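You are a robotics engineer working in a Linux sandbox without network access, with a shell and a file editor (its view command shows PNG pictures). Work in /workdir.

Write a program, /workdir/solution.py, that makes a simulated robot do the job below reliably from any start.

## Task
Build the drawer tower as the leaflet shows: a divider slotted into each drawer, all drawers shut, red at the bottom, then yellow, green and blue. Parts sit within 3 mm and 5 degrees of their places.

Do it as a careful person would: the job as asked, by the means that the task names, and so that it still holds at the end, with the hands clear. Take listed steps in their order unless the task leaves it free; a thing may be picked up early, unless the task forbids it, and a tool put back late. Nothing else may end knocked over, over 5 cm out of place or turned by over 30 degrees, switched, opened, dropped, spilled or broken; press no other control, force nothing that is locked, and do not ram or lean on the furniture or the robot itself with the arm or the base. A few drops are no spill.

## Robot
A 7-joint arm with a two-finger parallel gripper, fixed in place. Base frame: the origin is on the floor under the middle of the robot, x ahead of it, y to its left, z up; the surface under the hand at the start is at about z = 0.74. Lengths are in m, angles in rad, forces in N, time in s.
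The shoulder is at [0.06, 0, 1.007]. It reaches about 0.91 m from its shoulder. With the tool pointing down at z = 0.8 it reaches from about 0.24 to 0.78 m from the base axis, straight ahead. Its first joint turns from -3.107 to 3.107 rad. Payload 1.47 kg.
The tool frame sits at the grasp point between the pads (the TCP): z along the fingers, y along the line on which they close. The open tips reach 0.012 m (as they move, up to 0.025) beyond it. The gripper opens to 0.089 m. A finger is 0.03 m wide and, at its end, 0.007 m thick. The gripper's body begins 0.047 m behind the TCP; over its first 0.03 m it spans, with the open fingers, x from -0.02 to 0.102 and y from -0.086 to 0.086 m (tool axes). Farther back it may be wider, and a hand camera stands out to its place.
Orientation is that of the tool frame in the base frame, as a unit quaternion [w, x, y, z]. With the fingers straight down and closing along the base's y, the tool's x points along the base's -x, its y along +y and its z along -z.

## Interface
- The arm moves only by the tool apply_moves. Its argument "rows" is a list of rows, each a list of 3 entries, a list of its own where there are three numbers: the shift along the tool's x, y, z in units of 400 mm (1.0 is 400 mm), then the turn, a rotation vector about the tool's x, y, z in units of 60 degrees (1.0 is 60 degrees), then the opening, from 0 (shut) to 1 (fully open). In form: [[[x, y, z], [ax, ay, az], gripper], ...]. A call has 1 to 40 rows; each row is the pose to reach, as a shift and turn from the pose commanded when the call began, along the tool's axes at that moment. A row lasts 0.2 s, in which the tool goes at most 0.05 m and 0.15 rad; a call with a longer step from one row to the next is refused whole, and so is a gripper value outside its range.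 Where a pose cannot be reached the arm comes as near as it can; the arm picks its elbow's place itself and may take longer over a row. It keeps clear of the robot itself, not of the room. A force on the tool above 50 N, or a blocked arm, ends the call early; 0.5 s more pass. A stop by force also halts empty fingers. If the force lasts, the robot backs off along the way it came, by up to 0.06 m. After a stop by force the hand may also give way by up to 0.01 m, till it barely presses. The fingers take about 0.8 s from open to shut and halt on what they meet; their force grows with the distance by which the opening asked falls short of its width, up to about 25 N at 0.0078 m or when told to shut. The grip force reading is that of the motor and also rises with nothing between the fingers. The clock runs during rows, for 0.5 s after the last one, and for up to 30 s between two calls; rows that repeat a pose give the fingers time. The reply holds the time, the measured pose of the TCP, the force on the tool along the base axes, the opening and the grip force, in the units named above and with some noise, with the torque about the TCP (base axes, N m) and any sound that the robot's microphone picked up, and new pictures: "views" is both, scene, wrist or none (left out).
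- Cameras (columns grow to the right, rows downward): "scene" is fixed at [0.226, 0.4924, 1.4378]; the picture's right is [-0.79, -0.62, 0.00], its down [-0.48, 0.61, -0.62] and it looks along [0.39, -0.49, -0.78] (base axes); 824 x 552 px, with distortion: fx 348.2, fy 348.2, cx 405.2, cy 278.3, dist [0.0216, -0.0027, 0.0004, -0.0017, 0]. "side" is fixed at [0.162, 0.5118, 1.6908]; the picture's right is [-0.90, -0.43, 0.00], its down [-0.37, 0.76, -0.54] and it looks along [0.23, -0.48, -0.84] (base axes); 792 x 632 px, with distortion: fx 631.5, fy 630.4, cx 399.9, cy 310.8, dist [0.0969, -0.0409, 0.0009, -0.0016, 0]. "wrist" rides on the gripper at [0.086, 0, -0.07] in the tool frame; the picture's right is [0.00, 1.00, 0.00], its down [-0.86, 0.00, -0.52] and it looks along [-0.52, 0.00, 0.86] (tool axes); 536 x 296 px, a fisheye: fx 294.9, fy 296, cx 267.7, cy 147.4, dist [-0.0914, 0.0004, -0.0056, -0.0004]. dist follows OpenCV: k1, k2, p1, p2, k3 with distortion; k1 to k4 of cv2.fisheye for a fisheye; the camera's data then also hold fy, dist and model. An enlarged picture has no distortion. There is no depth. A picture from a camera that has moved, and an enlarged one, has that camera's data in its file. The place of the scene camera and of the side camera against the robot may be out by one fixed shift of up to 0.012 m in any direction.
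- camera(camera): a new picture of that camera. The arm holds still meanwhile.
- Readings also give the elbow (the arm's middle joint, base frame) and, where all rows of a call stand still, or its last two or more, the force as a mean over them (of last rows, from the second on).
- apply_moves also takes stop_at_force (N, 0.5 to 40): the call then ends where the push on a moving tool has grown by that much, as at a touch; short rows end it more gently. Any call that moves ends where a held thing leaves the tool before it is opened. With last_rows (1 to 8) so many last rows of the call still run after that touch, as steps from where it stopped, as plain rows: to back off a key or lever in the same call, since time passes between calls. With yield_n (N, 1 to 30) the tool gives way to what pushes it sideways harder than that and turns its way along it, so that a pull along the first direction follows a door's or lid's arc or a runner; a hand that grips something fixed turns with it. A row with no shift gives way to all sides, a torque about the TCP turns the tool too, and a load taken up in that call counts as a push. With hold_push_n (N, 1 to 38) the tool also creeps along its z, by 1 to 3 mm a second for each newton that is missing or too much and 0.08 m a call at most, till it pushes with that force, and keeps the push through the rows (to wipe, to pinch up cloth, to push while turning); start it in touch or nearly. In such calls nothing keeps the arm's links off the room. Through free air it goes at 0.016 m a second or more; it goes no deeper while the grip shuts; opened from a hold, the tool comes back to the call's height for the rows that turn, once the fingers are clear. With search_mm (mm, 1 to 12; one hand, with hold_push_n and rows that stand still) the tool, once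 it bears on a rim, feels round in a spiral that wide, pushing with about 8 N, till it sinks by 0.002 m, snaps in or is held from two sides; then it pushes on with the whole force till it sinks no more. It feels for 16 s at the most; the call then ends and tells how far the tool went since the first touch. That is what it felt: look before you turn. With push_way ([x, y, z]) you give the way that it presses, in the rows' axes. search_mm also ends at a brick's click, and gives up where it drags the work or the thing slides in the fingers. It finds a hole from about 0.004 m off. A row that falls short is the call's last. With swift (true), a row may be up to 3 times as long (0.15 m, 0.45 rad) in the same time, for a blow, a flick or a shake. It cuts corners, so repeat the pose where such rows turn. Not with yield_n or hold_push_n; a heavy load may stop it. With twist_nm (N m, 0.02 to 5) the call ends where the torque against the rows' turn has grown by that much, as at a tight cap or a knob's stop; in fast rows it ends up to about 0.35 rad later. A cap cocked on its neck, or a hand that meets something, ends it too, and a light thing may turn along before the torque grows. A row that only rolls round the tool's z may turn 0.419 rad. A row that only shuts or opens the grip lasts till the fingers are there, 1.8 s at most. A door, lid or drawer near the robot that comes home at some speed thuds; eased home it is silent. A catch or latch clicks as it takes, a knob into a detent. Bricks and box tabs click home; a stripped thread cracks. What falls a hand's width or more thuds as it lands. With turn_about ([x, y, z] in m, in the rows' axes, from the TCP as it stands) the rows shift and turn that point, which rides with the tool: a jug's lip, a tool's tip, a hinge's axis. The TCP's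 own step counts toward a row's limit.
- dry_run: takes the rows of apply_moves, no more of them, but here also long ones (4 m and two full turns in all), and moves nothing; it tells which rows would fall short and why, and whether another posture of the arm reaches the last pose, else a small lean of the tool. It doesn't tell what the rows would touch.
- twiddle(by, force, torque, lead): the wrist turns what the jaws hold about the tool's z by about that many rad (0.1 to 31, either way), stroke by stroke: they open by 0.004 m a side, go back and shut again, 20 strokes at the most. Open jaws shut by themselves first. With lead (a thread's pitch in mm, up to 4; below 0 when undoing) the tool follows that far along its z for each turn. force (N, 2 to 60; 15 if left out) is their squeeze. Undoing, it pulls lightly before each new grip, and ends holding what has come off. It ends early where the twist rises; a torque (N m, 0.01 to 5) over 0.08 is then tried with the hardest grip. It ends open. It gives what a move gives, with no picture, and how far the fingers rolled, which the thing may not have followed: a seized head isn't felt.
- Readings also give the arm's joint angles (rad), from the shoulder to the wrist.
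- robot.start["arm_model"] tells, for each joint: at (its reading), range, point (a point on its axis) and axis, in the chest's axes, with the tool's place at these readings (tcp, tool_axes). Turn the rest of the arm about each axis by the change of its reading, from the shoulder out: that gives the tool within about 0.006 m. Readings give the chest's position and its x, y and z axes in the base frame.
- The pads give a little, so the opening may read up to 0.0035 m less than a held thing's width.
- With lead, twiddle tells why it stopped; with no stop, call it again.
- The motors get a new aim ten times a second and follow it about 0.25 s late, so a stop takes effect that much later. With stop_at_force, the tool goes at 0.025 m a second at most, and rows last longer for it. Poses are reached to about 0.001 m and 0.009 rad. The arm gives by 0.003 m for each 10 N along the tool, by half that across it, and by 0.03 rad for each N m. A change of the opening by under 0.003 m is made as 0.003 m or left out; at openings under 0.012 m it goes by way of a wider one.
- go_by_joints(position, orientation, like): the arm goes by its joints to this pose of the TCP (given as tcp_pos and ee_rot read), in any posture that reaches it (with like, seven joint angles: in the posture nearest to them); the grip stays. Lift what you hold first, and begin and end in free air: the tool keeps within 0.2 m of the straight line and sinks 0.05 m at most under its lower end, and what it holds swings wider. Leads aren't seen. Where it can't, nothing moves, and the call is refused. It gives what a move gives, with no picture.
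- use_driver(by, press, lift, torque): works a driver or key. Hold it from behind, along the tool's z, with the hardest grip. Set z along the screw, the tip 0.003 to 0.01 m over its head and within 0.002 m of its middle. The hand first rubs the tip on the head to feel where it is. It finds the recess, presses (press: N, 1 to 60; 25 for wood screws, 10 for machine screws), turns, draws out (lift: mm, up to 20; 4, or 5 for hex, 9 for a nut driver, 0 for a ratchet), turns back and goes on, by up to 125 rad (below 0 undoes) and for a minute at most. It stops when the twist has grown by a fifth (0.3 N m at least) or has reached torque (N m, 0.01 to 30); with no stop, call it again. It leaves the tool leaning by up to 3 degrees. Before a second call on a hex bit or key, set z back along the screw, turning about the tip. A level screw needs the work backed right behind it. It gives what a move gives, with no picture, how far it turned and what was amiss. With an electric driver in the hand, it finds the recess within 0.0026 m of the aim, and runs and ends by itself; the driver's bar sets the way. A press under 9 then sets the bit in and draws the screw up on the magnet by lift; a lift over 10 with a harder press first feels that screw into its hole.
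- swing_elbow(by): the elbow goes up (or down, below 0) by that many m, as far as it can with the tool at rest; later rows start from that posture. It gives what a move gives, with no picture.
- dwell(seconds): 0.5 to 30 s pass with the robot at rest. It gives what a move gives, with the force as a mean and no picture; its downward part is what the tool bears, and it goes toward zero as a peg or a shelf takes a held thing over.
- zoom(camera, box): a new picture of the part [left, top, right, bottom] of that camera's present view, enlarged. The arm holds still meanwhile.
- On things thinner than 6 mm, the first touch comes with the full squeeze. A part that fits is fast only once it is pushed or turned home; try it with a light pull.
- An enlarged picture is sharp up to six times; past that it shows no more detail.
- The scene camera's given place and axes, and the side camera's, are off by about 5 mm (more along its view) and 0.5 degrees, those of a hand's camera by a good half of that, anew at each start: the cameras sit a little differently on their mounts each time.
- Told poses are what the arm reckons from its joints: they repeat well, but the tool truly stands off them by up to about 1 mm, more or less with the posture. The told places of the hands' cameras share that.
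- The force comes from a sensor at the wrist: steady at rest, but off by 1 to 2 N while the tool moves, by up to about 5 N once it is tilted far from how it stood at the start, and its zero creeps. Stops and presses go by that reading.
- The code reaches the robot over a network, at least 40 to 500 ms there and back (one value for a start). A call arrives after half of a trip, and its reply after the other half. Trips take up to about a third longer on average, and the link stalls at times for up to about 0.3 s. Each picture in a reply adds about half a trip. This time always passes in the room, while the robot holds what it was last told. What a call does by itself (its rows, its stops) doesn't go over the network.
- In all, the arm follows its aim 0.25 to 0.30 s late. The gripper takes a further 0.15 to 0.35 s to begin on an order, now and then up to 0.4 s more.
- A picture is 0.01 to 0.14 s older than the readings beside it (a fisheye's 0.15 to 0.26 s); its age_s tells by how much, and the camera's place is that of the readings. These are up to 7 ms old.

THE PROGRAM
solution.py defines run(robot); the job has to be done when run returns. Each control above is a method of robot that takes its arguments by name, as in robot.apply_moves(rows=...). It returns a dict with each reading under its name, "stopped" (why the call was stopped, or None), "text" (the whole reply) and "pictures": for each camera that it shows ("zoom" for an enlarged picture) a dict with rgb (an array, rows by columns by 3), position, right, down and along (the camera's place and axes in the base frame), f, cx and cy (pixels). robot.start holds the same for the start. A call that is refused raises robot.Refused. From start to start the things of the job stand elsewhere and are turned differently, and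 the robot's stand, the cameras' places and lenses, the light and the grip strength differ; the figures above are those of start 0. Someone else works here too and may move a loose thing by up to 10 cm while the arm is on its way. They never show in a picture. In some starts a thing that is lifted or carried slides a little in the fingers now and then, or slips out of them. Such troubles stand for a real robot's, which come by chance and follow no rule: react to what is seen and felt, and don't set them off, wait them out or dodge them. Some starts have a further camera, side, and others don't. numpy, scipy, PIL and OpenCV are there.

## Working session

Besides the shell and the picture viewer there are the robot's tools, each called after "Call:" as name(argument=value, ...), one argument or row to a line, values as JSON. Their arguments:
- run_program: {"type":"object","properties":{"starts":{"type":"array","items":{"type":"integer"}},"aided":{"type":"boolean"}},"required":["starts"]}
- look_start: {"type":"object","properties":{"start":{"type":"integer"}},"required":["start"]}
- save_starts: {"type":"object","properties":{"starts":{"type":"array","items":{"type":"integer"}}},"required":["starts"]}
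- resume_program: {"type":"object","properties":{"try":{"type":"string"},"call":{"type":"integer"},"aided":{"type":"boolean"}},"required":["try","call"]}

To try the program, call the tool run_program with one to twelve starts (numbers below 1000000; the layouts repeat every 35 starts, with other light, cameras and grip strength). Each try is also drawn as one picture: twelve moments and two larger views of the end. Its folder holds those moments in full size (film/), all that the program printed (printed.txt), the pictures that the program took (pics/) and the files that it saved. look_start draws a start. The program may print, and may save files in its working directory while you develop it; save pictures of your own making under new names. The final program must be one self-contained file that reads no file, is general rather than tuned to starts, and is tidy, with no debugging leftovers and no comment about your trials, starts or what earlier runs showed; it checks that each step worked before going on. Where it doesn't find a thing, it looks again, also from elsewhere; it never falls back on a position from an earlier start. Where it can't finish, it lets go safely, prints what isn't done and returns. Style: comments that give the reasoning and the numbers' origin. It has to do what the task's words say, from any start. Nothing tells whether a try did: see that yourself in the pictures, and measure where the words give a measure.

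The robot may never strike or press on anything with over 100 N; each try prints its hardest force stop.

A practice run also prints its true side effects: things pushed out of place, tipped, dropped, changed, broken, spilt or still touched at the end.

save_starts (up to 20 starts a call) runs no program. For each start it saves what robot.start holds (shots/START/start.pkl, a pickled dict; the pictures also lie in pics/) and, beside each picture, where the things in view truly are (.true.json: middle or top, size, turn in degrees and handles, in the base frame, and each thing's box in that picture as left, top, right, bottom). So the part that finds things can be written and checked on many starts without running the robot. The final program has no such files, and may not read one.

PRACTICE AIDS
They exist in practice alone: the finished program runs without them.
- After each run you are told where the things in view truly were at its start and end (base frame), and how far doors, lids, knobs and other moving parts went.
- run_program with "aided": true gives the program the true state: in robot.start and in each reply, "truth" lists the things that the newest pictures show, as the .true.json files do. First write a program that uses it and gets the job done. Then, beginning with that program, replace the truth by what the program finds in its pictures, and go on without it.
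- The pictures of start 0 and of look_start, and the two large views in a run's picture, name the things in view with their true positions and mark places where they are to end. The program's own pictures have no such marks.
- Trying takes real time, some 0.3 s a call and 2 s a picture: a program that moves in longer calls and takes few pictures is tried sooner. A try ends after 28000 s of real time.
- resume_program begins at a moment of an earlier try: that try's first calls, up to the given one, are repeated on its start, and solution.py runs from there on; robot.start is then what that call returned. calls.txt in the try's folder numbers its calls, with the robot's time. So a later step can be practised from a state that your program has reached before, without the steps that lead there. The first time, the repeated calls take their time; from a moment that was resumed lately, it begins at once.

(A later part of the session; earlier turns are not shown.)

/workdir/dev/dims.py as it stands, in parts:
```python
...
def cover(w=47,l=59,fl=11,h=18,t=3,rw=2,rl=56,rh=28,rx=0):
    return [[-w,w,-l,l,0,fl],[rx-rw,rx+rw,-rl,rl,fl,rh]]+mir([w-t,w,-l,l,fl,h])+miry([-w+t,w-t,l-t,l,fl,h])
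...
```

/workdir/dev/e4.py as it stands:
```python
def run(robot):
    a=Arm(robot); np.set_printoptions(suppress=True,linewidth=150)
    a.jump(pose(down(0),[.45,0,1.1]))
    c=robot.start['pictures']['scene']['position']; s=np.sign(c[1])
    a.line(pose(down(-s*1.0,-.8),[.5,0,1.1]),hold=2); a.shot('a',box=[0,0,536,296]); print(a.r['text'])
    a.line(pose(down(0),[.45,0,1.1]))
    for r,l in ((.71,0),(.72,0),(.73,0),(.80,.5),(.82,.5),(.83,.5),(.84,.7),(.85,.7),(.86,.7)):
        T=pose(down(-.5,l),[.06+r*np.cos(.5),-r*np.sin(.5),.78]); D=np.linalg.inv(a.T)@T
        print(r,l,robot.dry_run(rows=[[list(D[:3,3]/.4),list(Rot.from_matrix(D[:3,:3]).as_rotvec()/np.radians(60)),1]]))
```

View /workdir/m1.png

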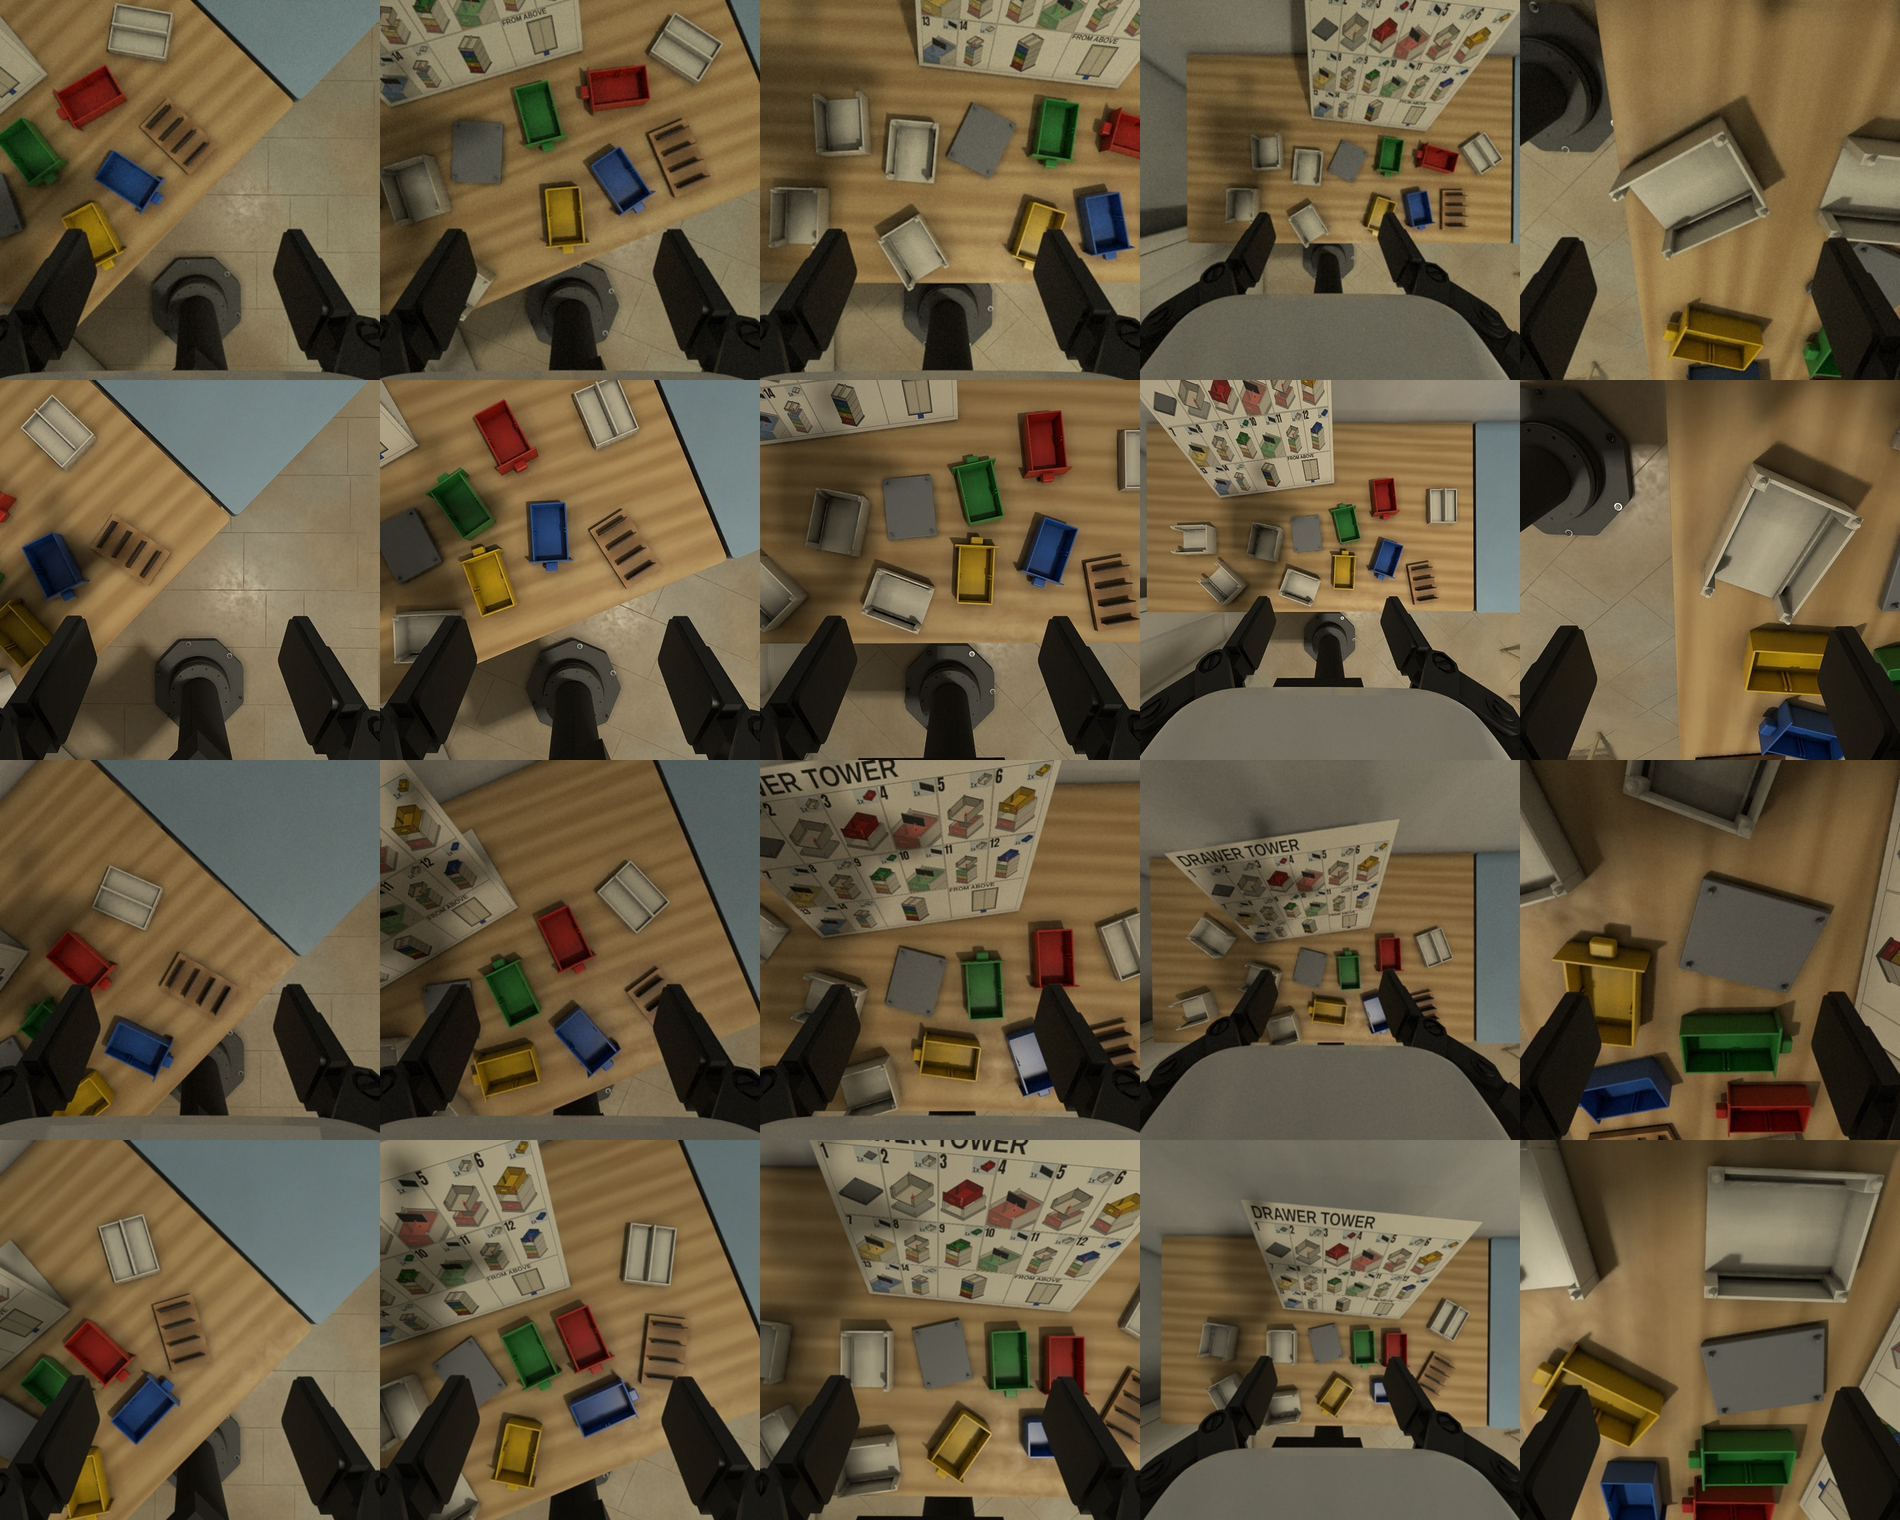

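```bash
mkdir -p /workdir/dev/src && cd /workdir && cat > dev/src/10_geometry.py <<'E'
"""Builds the drawer tower: on the foot plate, four times frame, drawer and divider, then the cover.

Every part is modelled as a few boxes. The hand camera finds the parts by matching the edges of
these models, and measures each part again in the fingers. A small planner picks a grip that the
arm can reach both on the table and at the tower. Parts are lowered by touch and checked by sight.
Lengths are in m, save for the tables of dimensions, which are in mm.
"""
import itertools
from functools import lru_cache

import cv2
import numpy as np
from scipy.spatial.transform import Rotation

MM = 1e-3
TABLE = 0.74                     # height of the table top, as given for the job
UP = np.array([0.0, 0.0, 1.0])
inv = np.linalg.inv
norm = np.linalg.norm


class Trouble(Exception):
    """A step did not work; the text says what was seen or felt."""


# ---------------------------------------------------------------- poses (4 x 4 matrices)

def pose(position=(0, 0, 0), turn=(0, 0, 0)):
    """A pose from a position and a rotation vector or matrix."""
    T = np.eye(4)
    T[:3, :3] = turn if np.ndim(turn) == 2 else Rotation.from_rotvec(turn).as_matrix()
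    T[:3, 3] = position
    return T


def flat(x, y, z, yaw):
    return pose((x, y, z), (0, 0, yaw))


def downward(position, yaw, lean=0.0):
    """Fingers down, the camera towards yaw, the tips swung towards the camera's side by lean."""
    return pose(position, (0, 0, yaw)) @ pose(turn=(np.pi, 0, 0)) @ pose(turn=(0, lean, 0))


def raised(T, height):
    return pose((0, 0, height)) @ T


def apply(T, points):
    return points @ T[:3, :3].T + T[:3, 3]


def turn_of(T):
    return Rotation.from_matrix(T[:3, :3]).as_rotvec()


def yaw_of(T):
    return np.arctan2(T[1, 0], T[0, 0])


def tilt_of(T):
    return np.arccos(np.clip(T[2, 2], -1, 1))


def wrap(angle):
    return (angle + np.pi) % (2 * np.pi) - np.pi


def gap(A, B):
    """Distance and angle between two poses."""
    D = inv(A) @ B
    return norm(D[:3, 3]), norm(turn_of(D))


def twist(v):
    """The pose for a small shift v[:3] and turn v[3:]."""
    return pose(v[:3], v[3:])


# ---------------------------------------------------------------- shapes

def mirror_x(box):
    return [box, [-box[1], -box[0], *box[2:]]]


def mirror_y(box):
    return [box, [*box[:2], -box[3], -box[2], *box[4:]]]


def corners(box):
    return [b for half in mirror_x(box) for b in mirror_y(half)]


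class Solid:
    """A union of boxes, each given as x0, x1, y0, y1, z0, z1 in mm."""

    def __init__(self, boxes):
        self.boxes = boxes
        limits = np.array(boxes, float).reshape(-1, 3, 2) * MM
        self.lo, self.hi = limits[:, :, 0], limits[:, :, 1]
        low, high = self.lo.min(0), self.hi.max(0)
        self.middle, self.size = (low + high) / 2, high - low
        self.radius = norm(self.size) / 2
        self.hull = np.array(list(itertools.product(*zip(low, high))))

    def contains(self, points):
        return ((points[:, None] > self.lo) & (points[:, None] < self.hi)).all(2).any(1)

    def distance(self, points):
        """Distance of each point from the solid; below zero inside it."""
        out = np.maximum(self.lo - points[:, None], points[:, None] - self.hi)
        return (norm(np.maximum(out, 0), axis=2) + np.minimum(out.max(2), 0)).min(1)

    def entry(self, eye, rays):
        """How far along each ray the solid begins, in lengths of that ray; inf where it misses."""
        rays = np.where(np.abs(rays) < 1e-9, 1e-9, rays)[:, None]
        a, b = (self.lo - eye) / rays, (self.hi - eye) / rays
        first, last = np.minimum(a, b).max(2), np.maximum(a, b).min(2)
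        return np.where((first < last) & (last > 0), first, np.inf).min(1)

    def skin(self, pitch):
        """Points on the faces of the boxes, at most pitch apart."""
        points = []
        for lo, hi in zip(self.lo, self.hi):
            axes = [np.linspace(a, b, int(np.ceil((b - a) / pitch)) + 1) for a, b in zip(lo, hi)]
            grid = np.stack(np.meshgrid(*axes), -1).reshape(-1, 3)
            points.append(grid[((grid == lo) | (grid == hi)).any(1)])
        return np.vstack(points)


class Shape(Solid):
    """A part's model: its boxes, points along its edges, and the heights of its rims (mm)."""

    def __init__(self, boxes, rims, two_way=False, pitch=3 * MM):
        super().__init__(boxes)
        self.rims = np.array(rims) * MM
        self.two_way = two_way               # looks the same after half a turn
        points, ways = [], []
        for lo, hi in zip(self.lo, self.hi):
            for axis in range(3):
                count = max(3, int((hi[axis] - lo[axis]) / pitch))
                along = lo[axis] + (np.arange(count) + 0.5) / count * (hi[axis] - lo[axis])
                u, v = (axis + 1) % 3, (axis + 2) % 3
                for a, b in itertools.product((lo[u], hi[u]), (lo[v], hi[v])):
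                    line = np.zeros((count, 3))
                    line[:, axis], line[:, u], line[:, v] = along, a, b
                    points.append(line)
                    ways += [axis] * count
        points, ways, unit = np.vstack(points), np.array(ways), np.eye(3)
        # A true edge has matter in one or three of the four quarters round it; a seam has two.
        filled = sum(self.contains(points + 0.2 * MM * (a * unit[(ways + 1) % 3] + b * unit[(ways + 2) % 3]))
                     .astype(int) for a, b in itertools.product((-1, 1), repeat=2))
        keep = filled % 2 == 1
        self.points, self.ways, self.convex = points[keep], unit[ways[keep]], filled[keep] == 1
        self.surface = self.skin(8 * MM)


# The dimensions were measured on enlarged hand-camera pictures of the parts, to about 0.2 mm.
# Each origin is on the underside; the front is towards -y. A drawer's origin is the point that
# lies over the middle of its frame when it is shut.
PLATE = Shape([[-50.7, 50.7, -62.8, 62.8, 0, 11.6]], [11.6], two_way=True)
FRAME = Shape(corners([36.1, 47, 48.2, 59, 0, 40]) + mirror_x([44.2, 47, -48.2, 48.2, 0, 40])
              + [[-36.1, 36.1, 56.2, 59, 0, 40], [-36.1, 36.1, -59, 56.2, 0, 3]], [40])
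DRAWER = Shape(mirror_x([32.4, 35.3, -59, 54.5, 0, 33])
               + [[-32.4, 32.4, 51.7, 54.5, 0, 33], [-32.4, 32.4, -59, 51.7, 0, 2.9],
                  [-43.7, 43.7, -61.7, -59, 0, 35], [-11.7, 11.7, -78.3, -61.7, 10.5, 24.5]]
               + mirror_x([28.8, 32.4, 2.0, 5.1, 2.9, 26]) + mirror_x([28.8, 32.4, -4.1, -1.0, 2.9, 26]),
               [33, 35])
DIVIDER = Shape([[-31.6, 31.6, -1.2, 1.2, 0, 28]], [28], two_way=True, pitch=1 * MM)
COVER = Shape([[-47, 47, -59, 59, 0, 10.5], [-1.95, 1.95, -56, 56, 10.5, 28]]
              + mirror_x([44.3, 47, -59, 59, 10.5, 19]) + mirror_y([-44.3, 44.3, 56.3, 59, 10.5, 19]),
              [19, 28], two_way=True)
BLOCK_BOX = [-42, 42, -72, 72, 0, 12.6]
BLOCK_SLOTS = (-54, -18, 18, 54)            # y of its four slots, in mm
BLOCK = Shape([BLOCK_BOX] + [[-31.6, 31.6, y - 1.2, y + 1.2, 12.6, 32] for y in BLOCK_SLOTS],
              [12.6, 32], two_way=True)
# The leaflet is an A3 sheet on an easel. Its origin is the middle of its lower edge.
LEAFLET = Shape([[-210, 210, 0, 1, 0, 297]], [0, 297], pitch=6 * MM)
LEAFLET_LEAN = pose(turn=(-np.arccos(265 / 297), 0, 0))

TIP_BY_OPENING = ([0, 12.7, 26.7, 44, 70.8, 88.8], [24.3, 25, 24.6, 23.4, 18, 12.2])
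FULL_OPENING = 0.0888


def tip_reach(opening):
    """How far the tips stand out beyond the TCP; measured by touching the table."""
    return np.interp(opening / MM, *TIP_BY_OPENING) * MM


@lru_cache(None)
def hand(opening_mm):
    """The gripper in the tool frame, from its given outline and from pictures of it."""
    y, tip = opening_mm / 2, tip_reach(opening_mm * MM) / MM
    link = 57 + 0.36 * opening_mm
    return Solid(mirror_y([-15, 15, y, y + 7.5, tip - 42, tip])              # pads
                 + mirror_y([-8, 8, y + 7, y + 14.5, tip - 42, tip - 8])     # their backs
                 + mirror_y([-14, 14, y, y + 22, -47, tip - 42])             # knuckles
                 + [[-7, 7, -link, link, -90, tip - 55], [-27, 27, -55, 55, -150, -47]])


# The camera with its bracket, the box opposite it, and the flange.
HAND_FITTINGS = Solid([[66, 103, -22, 22, -92, -52], [30, 80, -10, 10, -118, -80],
                       [-55, -27, -18, 18, -112, -70], [-40, 40, -40, 40, -200, -120]])


@lru_cache(None)
def hand_points(opening_mm):
    """Points all over the hand, closest on the fingers, which come nearest to other things."""
    gripper = hand(opening_mm)
    return np.vstack([Solid(gripper.boxes[:4]).skin(8 * MM), Solid(gripper.boxes[4:]).skin(20 * MM),
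                      HAND_FITTINGS.skin(20 * MM)])


class Thing:
    """A part or a piece of furniture with its pose, as last seen."""

    def __init__(self, name, shape, T):
        self.name, self.shape, self.T = name, shape, T

    @property
    def middle(self):
        return apply(self.T, self.shape.middle)

E
cat > dev/src/20_vision.py <<'E'

# ---------------------------------------------------------------- pictures and edge fitting

class View:
    """An enlarged (so undistorted) picture of the hand camera."""

    def __init__(self, picture, tool, opening, mount_error):
        self.rgb = picture['rgb']
        self.f, self.centre = picture['f'], np.array([picture['cx'], picture['cy']])
        axes = np.array([picture['right'], picture['down'], picture['along']]).T
        self.told = pose(picture['position'], Rotation.from_matrix(axes).as_matrix())
        self.T = self.told @ mount_error
        self.tool = tool
        # The square root evens out edges in light and in shade; the blur takes off the grain.
        root = 16 * np.sqrt(self.rgb.astype(np.float32) + 4)
        self.image = cv2.GaussianBlur(root, (0, 0), 0.8)
        self.grain = max(0.4, float(np.median(norm(self.image[:, 2:] - self.image[:, :-2], axis=2))))
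        self.open = self._past_hand(opening)

    def _past_hand(self, opening, cell=4):
        """Which pixels the gripper leaves free, with a margin of two cells."""
        rows, cols = self.rgb.shape[:2]
        v, u = np.mgrid[cell / 2:rows:cell, cell / 2:cols:cell]
        camera = inv(self.tool) @ self.T
        rays = np.c_[(np.c_[u.ravel(), v.ravel()] - self.centre) / self.f, np.ones(u.size)]
        hit = hand(int(round(opening / MM))).entry(camera[:3, 3], rays @ camera[:3, :3].T) < np.inf
        hit = cv2.dilate(hit.reshape(u.shape).astype(np.uint8), np.ones((5, 5), np.uint8))
        hit[[0, -1]] = hit[:, [0, -1]] = 1
        return cv2.resize(hit, (cols, rows), interpolation=cv2.INTER_NEAREST) == 0

    @property
    def eye(self):
        return self.T[:3, 3]

    def project(self, points):
        local = apply(inv(self.T), points)
        return local[:, :2] / np.maximum(local[:, 2:], 1e-3) * self.f + self.centre

    def shows(self, points, blockers):
        """Which points are in the picture and hidden by neither the hand nor a blocker."""
        last = np.array(self.open.shape[::-1]) - 1
        u, v = np.clip(np.round(self.project(points)), 0, last).astype(int).T
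        seen = self.open[v, u] & (apply(inv(self.T), points)[:, 2] > 0.02)
        for thing in blockers:
            index = np.flatnonzero(seen)
            rays = points[index] - self.eye
            length = norm(rays, axis=1)
            to_middle = thing.middle - self.eye
            near = norm(np.cross(rays, to_middle), axis=1) < thing.shape.radius * length
            if near.any():
                back = inv(thing.T)
                entry = thing.shape.entry(apply(back, self.eye), rays[near] @ back[:3, :3].T)
                seen[index[near]] = entry > 1 - 0.6 * MM / length[near]
        return seen

    def sample(self, uv):
        uv = uv.astype(np.float32)
        return cv2.remap(self.image, uv[..., 0], uv[..., 1], cv2.INTER_LINEAR, borderMode=cv2.BORDER_REPLICATE)

    def to_plane(self, picture, grid):
        """The picture as seen on a level plane; grid takes (column, row, 1) to that plane's points."""
        back = inv(self.T)
        lens = np.array([[self.f, 0, self.centre[0]], [0, self.f, self.centre[1]], [0, 0, 1]])
        H = lens @ (back[:3, :3] @ grid + np.outer(back[:3, 3], UP))
        return cv2.warpPerspective(picture, H, MAP_SIZE, flags=cv2.INTER_LINEAR | cv2.WARP_INVERSE_MAP)


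class Edges:
    """A model's visible edge points in one view, with the colour steps found across each of them."""

    def __init__(self, view, shape, T, blockers, reach):
        points = apply(T, shape.points)
        seen = view.shows(points, [Thing('', shape, T), *blockers])
        self.points, self.convex = points[seen], shape.convex[seen]
        self.count = len(self.points)
        if not self.count:
            return
        uv = view.project(self.points)
        along = view.project(self.points + 0.1 * MM * shape.ways[seen] @ T[:3, :3].T) - uv
        along /= norm(along, axis=1)[:, None] + 1e-12
        across = np.c_[along[:, 1], -along[:, 0]]
        # Pixels across the edge for each metre that the point moves along the base axes.
        local = apply(inv(view.T), self.points)
        self.scale = view.f / local[:, 2]
        slope = np.c_[across, -(across * local[:, :2]).sum(1) / local[:, 2]]
        self.slope = self.scale[:, None] * slope @ view.T[:3, :3].T
        half = int(np.clip(reach * np.median(self.scale), 3, 60)) + 2
        steps = np.arange(-half, half + 0.1, 0.5)
        line = uv[:, None] + steps[:, None] * across[:, None]
        left, middle, right = (view.sample(line + k * along[:, None]) for k in (-1.5, 0, 1.5))
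        mean = (left + middle + right) / 3
        step = norm(mean[:, 2:] - mean[:, :-2], axis=2)
        # What changes along the edge instead of across it is grain, or another edge that crosses.
        step = np.maximum(step - norm(right - left, axis=2)[:, 1:-1] / 4 - 0.3 * view.grain, 0)
        self.offsets, self.step = steps[1:-1], step
        self.strength = step / (step + 2.5 + view.grain)

    def motion(self, about):
        """Pixels across the edge for a shift and a turn about a point, along the base axes."""
        return np.c_[self.slope, np.cross(self.points - about, self.slope)]

    def nearest(self, reach):
        """Offset (pixels) and strength of the best edge within about that reach of each point."""
        s, rows = self.step, np.arange(self.count)
        spread = np.maximum(reach * self.scale, 1.2)[:, None]
        peak = (s[:, 1:-1] >= s[:, 2:]) & (s[:, 1:-1] > s[:, :-2])
        worth = peak * self.strength[:, 1:-1] * np.exp(-(self.offsets[1:-1] / spread) ** 2)
        i = worth.argmax(1) + 1
        a, b, c = s[rows, i - 1], s[rows, i], s[rows, i + 1]
        offset = self.offsets[i] + np.clip(0.25 * (a - c) / np.minimum(a - 2 * b + c, -1e-6), -0.5, 0.5)
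        return offset, self.strength[rows, i] * (worth.max(1) > 0.02)


def freedoms(shifts, turns, axes=np.eye(3)):
    """The motions a fit may use: columns of shift and turn, each as long as the doubt about it."""
    basis = np.zeros((6, 6))
    basis[:3, :3], basis[3:, 3:] = axes * shifts, axes * turns
    return basis[:, np.r_[shifts, turns] > 0]


def on_level(shift, turn):
    return freedoms([shift, shift, 0], [0, 0, turn])


def moved(T, about, motion):
    return pose(about + motion[:3], motion[3:]) @ pose(-about) @ T


def coarse_motion(edges, about, basis, smear):
    """The motion within the basis that lays most edge points on colour steps.

    Walls 3 mm thick give parallel edges that would trap a mere descent, so the whole range is
    tried first, with the steps smeared to the width of the search's mesh.
    """
    tables = []
    for e in edges:
        keep = slice(None, None, max(1, sum(x.count for x in edges) // 400))
        width = 2 * int(smear * np.median(e.scale)) + 1
        wide = cv2.dilate(e.strength[keep], np.ones((1, width), np.uint8))
        tables.append((0.5 * (wide + cv2.blur(e.strength[keep], (width, 1))), 2 * e.motion(about)[keep] @ basis))

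    def worth(trials):
        total = -0.002 * sum(len(t) for t, _ in tables) * (trials ** 2).sum(1)
        for table, gain in tables:
            last = table.shape[1] - 1
            column = np.clip(np.rint(gain @ trials.T + last / 2), 0, last).astype(int)
            total = total + np.take_along_axis(table, column, 1).sum(0)
        return total

    dice, n = np.random.default_rng(0), basis.shape[1]
    trials = np.vstack([np.zeros(n), dice.uniform(-1, 1, (2000, n)), dice.normal(0, 0.25, (500, n))])
    for spread in (0.2, 0.1, 0.05, 0.025):
        best = trials[np.argsort(-worth(trials))[:20]]
        trials = np.vstack([best, np.repeat(best, 25, 0) + dice.normal(0, spread, (500, n))])
    return basis @ trials[worth(trials).argmax()]


class Fit:
    """A model's pose fitted to the edges in some views.

    match is the mean strength of the colour steps right on its convex edges (0 to 1), and seen
    the number of edge points in view, as a share of all that the model has.
    """

    def __init__(self, shape, T, views, basis, blockers=()):
        self.T, self.match, self.seen = T, 0.0, 0.0
        span = norm(np.abs(basis[:3]).sum(1)) * 0.8 + norm(np.abs(basis[3:]).sum(1)) * shape.radius * 0.6

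        def look(reach):
            edges = [Edges(view, shape, self.T, blockers, reach) for view in views]
            return [e for e in edges if e.count >= 8], apply(self.T, shape.middle)

        edges, about = look(span)
        if not edges:
            return
        total = coarse_motion(edges, about, basis, span / 20)
        self.T = moved(T, about, total)
        total = np.linalg.lstsq(basis, total, rcond=None)[0]
        for reach in (1.2 * MM, 0.8 * MM, 0.5 * MM, 0.4 * MM):
            edges, about = look(2 * reach)
            if not edges:
                return
            gain = np.vstack([e.motion(about) for e in edges]) @ basis
            offset, strength = np.hstack([e.nearest(reach) for e in edges])
            slack = np.maximum(np.hstack([e.scale for e in edges]) * reach / 2, 0.5)
            change = robust_solve(gain, offset, strength, slack, total)
            self.T, total = moved(self.T, about, basis @ change), total + change
        hit = strength * (np.abs(offset - gain @ change) < 2 * slack)
        convex = np.hstack([e.convex for e in edges])
        self.match = hit[convex].mean() if convex.any() else 0.0
        self.seen = convex.sum() / shape.convex.sum()


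def robust_solve(gain, offset, strength, slack, so_far):
    """Least squares that discounts strays; the unknowns are in units of their prior doubt."""
    change = np.zeros(gain.shape[1])
    for _ in range(5):
        # Neighbours on one edge share their errors, so ten points count as one.
        weight = 0.1 * strength / slack ** 2 / (1 + ((offset - gain @ change) / slack) ** 2)
        change = np.linalg.solve(gain.T @ (gain * weight[:, None]) + np.eye(len(change)),
                                 gain.T @ (weight * offset) - so_far)
    return change


def calibrate(views, things, mount_error):
    """The hand camera's true place on its mount, from things that several views show.

    The told place is off by a few mm. Such an error moves a thing differently in views that are
    turned differently, so it can be solved for along with the things' places on the table.
    """
    doubt = np.diag([3 * MM] * 3 + [0.006] * 3)
    basis = on_level(5 * MM, 0.05)
    for reach in (3 * MM, 2 * MM, 1.2 * MM, 0.8 * MM, 0.6 * MM, 0.5 * MM):
        gains, found, scales = [], [], []
        for (k, thing), view in itertools.product(enumerate(things), views):
            e = Edges(view, thing.shape, thing.T, [t for t in things if t is not thing], 2 * reach)
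            if e.count >= 8:
                gain = np.zeros((e.count, 6 + 3 * len(things)))
                gain[:, :6] = -e.motion(view.eye) @ np.kron(np.eye(2), view.T[:3, :3]) @ doubt
                gain[:, 6 + 3 * k:9 + 3 * k] = e.motion(thing.middle) @ basis
                gains.append(gain)
                found.append(e.nearest(reach))
                scales.append(e.scale)
        so_far = np.r_[inv(doubt) @ np.r_[mount_error[:3, 3], turn_of(mount_error)], np.zeros(3 * len(things))]
        change = robust_solve(np.vstack(gains), *np.hstack(found),
                              np.maximum(np.hstack(scales) * reach / 2, 0.5), so_far)
        mount_error = mount_error @ twist(doubt @ change[:6])
        for view in views:
            view.T = view.told @ mount_error
        for thing, part in zip(things, change[6:].reshape(-1, 3)):
            thing.T = moved(thing.T, thing.middle, basis @ part)
    return mount_error


# ---------------------------------------------------------------- finding things on the table

CELL = 2.5 * MM
MAP_CORNER, MAP_SIZE = np.array([0.1, -0.8]), (440, 640)       # all that the arm can reach, and more


def map_grid(z):
    return np.array([[CELL, 0, MAP_CORNER[0]], [0, CELL, MAP_CORNER[1]], [0, 0, z]])


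def edge_map(views, z):
    """Edges on the level plane at z, as a complex number: strength and twice the direction.

    An edge at that height falls on the same cells in all views; edges at other heights smear out.
    """
    total, weight = 0, 0.3
    for view in views:
        image = view.to_plane(view.image, map_grid(z))
        valid = cv2.erode((view.to_plane(view.open.astype(np.float32), map_grid(z)) > 0.99).astype(np.float32),
                          np.ones((3, 3), np.uint8))
        gx, gy = (cv2.Sobel(image, -1, a, 1 - a, scale=1 / 8) for a in (1, 0))
        edge = ((gx + 1j * gy) ** 2).sum(2)
        size = np.sqrt(np.abs(edge))
        total = total + valid * edge / (size * (size + 4) + 1e-6)
        weight = weight + valid
    return (total / weight).astype(np.complex64)


def rim_places(views, shape, count, stance=np.eye(4), yaws=None, allowed=None):
    """The poses on the table at which a shape's rims match the edge maps best."""
    points, ways = apply(stance, shape.points), shape.ways @ stance[:3, :3].T
    levels = []
    for rim in shape.rims:
        on = (np.abs(shape.points[:, 2] - rim) < 0.1 * MM) & (np.abs(ways[:, 2]) < 0.01) & shape.convex
        edges = edge_map(views, TABLE + points[on, 2].mean())
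        levels.append((points[on] @ [1, 1j, 0], ways[on] @ [1, 1j, 0], edges.real.copy(), edges.imag.copy()))
    half = int(max(np.abs(level[0]).max() for level in levels) / CELL) + 3
    if yaws is None:
        yaws = np.radians(np.arange(0, 180 if shape.two_way else 360, 5))
    best, best_yaw = np.full(MAP_SIZE[::-1], -np.inf), np.zeros(MAP_SIZE[::-1])
    for yaw in yaws:
        turn, score = np.exp(1j * yaw), 0
        for spots, directions, real, imag in levels:
            cells, kernel = spots * turn / CELL, np.zeros((2 * half + 1,) * 2, np.complex64)
            np.add.at(kernel, (np.rint(cells.imag).astype(int) + half, np.rint(cells.real).astype(int) + half),
                      -(directions * turn) ** 2)
            for image, part in ((real, kernel.real), (imag, kernel.imag)):
                score = score + cv2.filter2D(image, -1, cv2.GaussianBlur(part.copy(), (0, 0), 0.6),
                                             borderType=cv2.BORDER_CONSTANT)
        best_yaw[score > best] = yaw
        best = np.maximum(best, score)
    if allowed is not None:
        best[~allowed] = -np.inf
    places = []
    for _ in range(count):
        row, column = np.unravel_index(best.argmax(), best.shape)
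        if best[row, column] > 0:
            places.append(flat(*(map_grid(TABLE) @ [column, row, 1]), best_yaw[row, column]) @ stance)
        cv2.circle(best, (int(column), int(row)), int(0.03 / CELL), -np.inf, -1)
    return places


def colour_of(shape, T, views, blockers=()):
    """The median colour of a part's visible faces."""
    points = apply(T, shape.surface)
    samples = [np.zeros((0, 3))]
    for view in views:
        seen = view.shows(points, [Thing('', shape, T), *blockers])
        u, v = np.round(view.project(points[seen])).astype(int).T
        samples.append(view.rgb[v, u])
    samples = np.vstack(samples)
    return np.median(samples, axis=0) + 4 if len(samples) else np.ones(3)

E
cat > dev/t_detect.py <<'E'
import sys,pickle,time
exec(open('/workdir/dev/src/10_geometry.py').read()+open('/workdir/dev/src/20_vision.py').read())
np.set_printoptions(suppress=True,linewidth=170,precision=2)
def tool(r):
    w,x,y,z=r['ee_rot']; return pose(r['tcp_pos'],Rotation.from_quat([x,y,z,w]).as_matrix())
def load(s):
    L=pickle.load(open(f'/workdir/runs/008_start{s}/log.pkl','rb'))
    V=[View(l['pic'],tool(l['r']),l['r']['grip_width'],np.eye(4)) for l in L]
    th={(t['name'],tuple(t['centre'])):t for l in L for t in l['rr']['truth']}
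    return V,list(th.values())
if __name__=='__main__':
  for s in map(int,sys.argv[1:]):
    V,th=load(s); S=[V[i] for i in (0,1,2,4,5)]; print('== start',s,'grain',[round(v.grain,1) for v in V])
    for nm,sh,n in (('leaflet',LEAFLET,3),('plate',PLATE,4),('frame',FRAME,7),('stacking',DRAWER,7),('cover',COVER,4),('block',BLOCK,3)):
        t0=time.time(); out=[]
        P=rim_places(V[:6],sh,n,LEAFLET_LEAN,np.radians(np.arange(-130,-50,1.5))) if sh is LEAFLET else rim_places(S,sh,n); t1=time.time()
        for T in P:
            c=[T]+([] if sh.two_way or sh is LEAFLET else [T@pose((0,-.004 if sh is DRAWER else 0,0),(0,0,np.pi))])
            F=sorted([Fit(sh,U,V[:6] if sh is LEAFLET else S,on_level(.006,.07 if sh is not LEAFLET else .02)) for U in c],key=lambda f:-f.match); f=F[0]
            m=apply(f.T,sh.middle); t=min(th,key=lambda t:norm(np.array(t['centre'][:2])-m[:2])+(0.03 if nm not in t['name'] else 0)); d=(m[:2]-t['centre'][:2])*1e3
            e=np.degrees(wrap(yaw_of(f.T)-np.radians(t['yaw']))); e=(e+90)%180-90 if sh.two_way else e
            ok=nm in t['name'] and norm(d)<(8 if sh is not LEAFLET else 50)
            col=colour_of(sh,f.T,S)
            out.append((f"{f.match:.2f}/{F[-1].match:.2f} s{f.seen:.1f} ({d[0]:.0f},{d[1]:.0f},{e:.0f}) {col.astype(int)}" if ok else f"X{f.match:.2f} s{f.seen:.1f} {t['name'][-5:] if norm(d)<15 else ''}"))
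        print(nm,f'{t1-t0:.1f} {time.time()-t1:.1f}',' | '.join(out))
E
python3 dev/t_detect.py 2 12 17
```

```text
== start 2 grain [3.0, 3.2, 3.1, 2.8, 3.1, 3.0, 2.8, 3.2]
leaflet 3.3 0.2 X0.19 s1.7  | X0.18 s1.6  | X0.18 s1.8 
plate 1.2 0.2 0.41/0.41 s2.5 (4,3,0) [89 86 74] | X0.46 s1.4 cover | X0.45 s1.8 frame | X0.40 s2.7 frame
frame 2.8 0.9 0.47/0.45 s2.1 (3,6,0) [113 104  81] | 0.47/0.44 s1.9 (3,6,-0) [111 100  77] | 0.45/0.44 s2.4 (2,5,180) [111 101  76] | 0.51/0.46 s1.6 (3,5,-1) [130 117  90] | X0.33 s1.2  | X0.27 s1.6  | X0.23 s1.7 rawer
stacking 5.5 0.9 0.34/0.30 s2.2 (5,6,-0) [42 52 72] | 0.35/0.31 s2.2 (5,3,-0) [36 69 28] | 0.38/0.34 s1.9 (5,3,2) [104  32  21] | 0.47/0.40 s1.8 (7,4,0) [120  94  18] | X0.28 s1.7 frame | X0.27 s2.2 frame | X0.27 s1.4 
cover 2.5 0.2 0.57/0.57 s1.6 (4,4,-1) [126 117  91] | X0.40 s1.8 frame | X0.26 s2.1  | X0.27 s2.3 frame
block 2.2 0.2 0.45/0.45 s1.6 (4,5,-0) [89 67 43] | X0.31 s1.6  | X0.34 s1.5 
== start 12 grain [2.1, 2.4, 2.5, 1.8, 2.6, 2.6, 2.6, 2.7]
leaflet 4.0 0.2 0.41/0.41 s1.9 (-22,4,1) [117 105  83] | X0.17 s1.9  | X0.34 s1.9 
plate 1.7 0.2 X0.43 s1.8 cover | 0.44/0.44 s2.1 (6,0,-0) [87 82 70] | X0.30 s2.0 frame | X0.25 s2.4 rawer
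frame 3.1 1.1 0.51/0.50 s1.4 (6,0,1) [77 68 51] | 0.41/0.37 s1.6 (4,5,1) [88 78 61] | 0.50/0.44 s1.8 (6,3,1) [84 76 58] | 0.39/0.38 s1.8 (7,3,0) [84 75 58] | X0.30 s2.1  | X0.15 s1.7  | X0.28 s1.7 cover
stacking 6.3 0.9 X0.42 s1.9 rawer | X0.33 s2.2 rawer | 0.43/0.36 s2.6 (7,-1,0) [90 70 12] | 0.34/0.29 s2.1 (5,-0,2) [39 64 28] | X0.28 s1.4  | X0.31 s2.0  | X0.26 s1.7 frame
cover 3.2 0.3 0.66/0.66 s2.0 (6,-2,1) [123 112  90] | X0.29 s2.9 rawer | X0.33 s2.3  | X0.29 s2.2 frame
block 2.1 0.2 X0.39 s1.4 block | X0.26 s2.0  | X0.26 s1.7 
== start 17 grain [1.7, 1.9, 1.9, 1.2, 2.0, 2.0, 1.7, 1.9]
leaflet 2.8 0.2 X0.22 s2.0  | X0.25 s2.0 plate | X0.20 s2.1 
plate 1.3 0.2 X0.51 s1.8 cover | 0.45/0.45 s1.9 (-1,0,-1) [90 87 78] | X0.34 s1.5 rawer | X0.46 s1.7 frame
frame 2.7 0.9 0.48/0.47 s1.8 (0,-0,-1) [113 104  82] | 0.50/0.42 s1.6 (0,-1,-0) [88 81 65] | 0.51/0.45 s1.9 (-2,1,0) [92 84 65] | 0.41/0.41 s1.2 (-0,-0,180) [83 75 59] | X0.29 s1.5  | X0.33 s1.6 cover | X0.29 s2.2 
stacking 6.7 1.8 0.50/0.36 s1.7 (2,0,0) [34 46 64] | 0.49/0.39 s2.6 (-0,1,-1) [104  79  15] | 0.44/0.38 s2.0 (1,-1,-0) [98 32 22] | 0.44/0.33 s2.1 (1,-0,-0) [39 63 26] | X0.30 s2.2 frame | X0.29 s2.0 frame | X0.31 s1.4 frame
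cover 3.5 0.3 0.57/0.57 s1.9 (2,-2,-0) [134 123  99] | X0.32 s2.3 frame | X0.28 s1.9  | X0.27 s1.9 frame
block 2.2 0.2 0.41/0.41 s1.7 (-1,0,0) [82 65 46] | X0.26 s1.8  | X0.32 s1.5 
```

```bash
cd /workdir && ls -la . dev dev/src runs | head -100
```

```text
.:
total 11896
drwxr-xr-x  7 agent agent    4096 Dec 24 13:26 .
drwxr-xr-x 22 root  root     4096 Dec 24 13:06 ..
drwxr-xr-x  3 agent agent    4096 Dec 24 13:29 dev
-rw-r--r--  1 agent agent 4055241 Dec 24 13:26 m1.png
-rw-r--r--  1 agent agent 2718917 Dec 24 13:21 m2.png
-rw-r--r--  1 agent agent 5347880 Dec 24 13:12 m3.png
-rw-r--r--  1 agent agent     611 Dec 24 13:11 mont.py
drwxr-xr-x  2 agent agent    4096 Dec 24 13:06 pics
drwxr-xr-x 18 agent agent    4096 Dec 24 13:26 runs
drwxr-xr-x 22 agent agent    4096 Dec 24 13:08 shots
-rw-r--r--  1 agent agent    4160 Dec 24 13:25 solution.py
drwxr-xr-x  3 agent agent    4096 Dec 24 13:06 start0
-rw-r--r--  1 agent agent     837 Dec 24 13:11 tab.py
-rw-r--r--  1 agent agent     797 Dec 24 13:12 tab2.py

dev:
total 52
drwxr-xr-x 3 agent agent 4096 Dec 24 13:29 .
drwxr-xr-x 7 agent agent 4096 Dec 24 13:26 ..
-rw-r--r-- 1 agent agent 3546 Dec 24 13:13 base.py
-rw-r--r-- 1 agent agent 2617 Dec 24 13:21 dims.pkl
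-rw-r--r-- 1 agent agent 6761 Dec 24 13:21 dims.py
-rw-r--r-- 1 agent agent 1850 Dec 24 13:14 e1.py
-rw-r--r-- 1 agent agent 2058 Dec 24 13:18 e2.py
-rw-r--r-- 1 agent agent 2189 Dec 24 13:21 e3.py
-rw-r--r-- 1 agent agent  637 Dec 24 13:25 e4.py
-rw-r--r-- 1 agent agent  614 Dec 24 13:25 e5.py
drwxr-xr-x 2 agent agent 4096 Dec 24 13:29 src
-rw-r--r-- 1 agent agent 1978 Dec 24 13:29 t_detect.py

dev/src:
total 36
drwxr-xr-x 2 agent agent  4096 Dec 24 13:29 .
drwxr-xr-x 3 agent agent  4096 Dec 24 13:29 ..
-rw-r--r-- 1 agent agent  8945 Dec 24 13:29 10_geometry.py
-rw-r--r-- 1 agent agent 15188 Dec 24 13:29 20_vision.py

runs:
total 72
drwxr-xr-x 18 agent agent 4096 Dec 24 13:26 .
drwxr-xr-x  7 agent agent 4096 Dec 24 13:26 ..
drwxr-xr-x  4 agent agent 4096 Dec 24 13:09 002_start0
drwxr-xr-x  4 agent agent 4096 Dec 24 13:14 003_start0
drwxr-xr-x  4 agent agent 4096 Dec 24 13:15 004_start0
drwxr-xr-x  4 agent agent 4096 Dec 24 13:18 005_start0
drwxr-xr-x  4 agent agent 4096 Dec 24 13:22 006_start0
drwxr-xr-x  4 agent agent 4096 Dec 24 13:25 007_start2
drwxr-xr-x  4 agent agent 4096 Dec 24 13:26 008_start1
drwxr-xr-x  4 agent agent 4096 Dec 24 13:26 008_start12
drwxr-xr-x  4 agent agent 4096 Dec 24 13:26 008_start13
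drwxr-xr-x  4 agent agent 4096 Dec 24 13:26 008_start16
drwxr-xr-x  4 agent agent 4096 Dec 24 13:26 008_start17
drwxr-xr-x  4 agent agent 4096 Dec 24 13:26 008_start19
drwxr-xr-x  4 agent agent 4096 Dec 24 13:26 008_start2
drwxr-xr-x  4 agent agent 4096 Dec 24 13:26 008_start4
drwxr-xr-x  4 agent agent 4096 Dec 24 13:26 008_start5
drwxr-xr-x  4 agent agent 4096 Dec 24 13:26 008_start8
```

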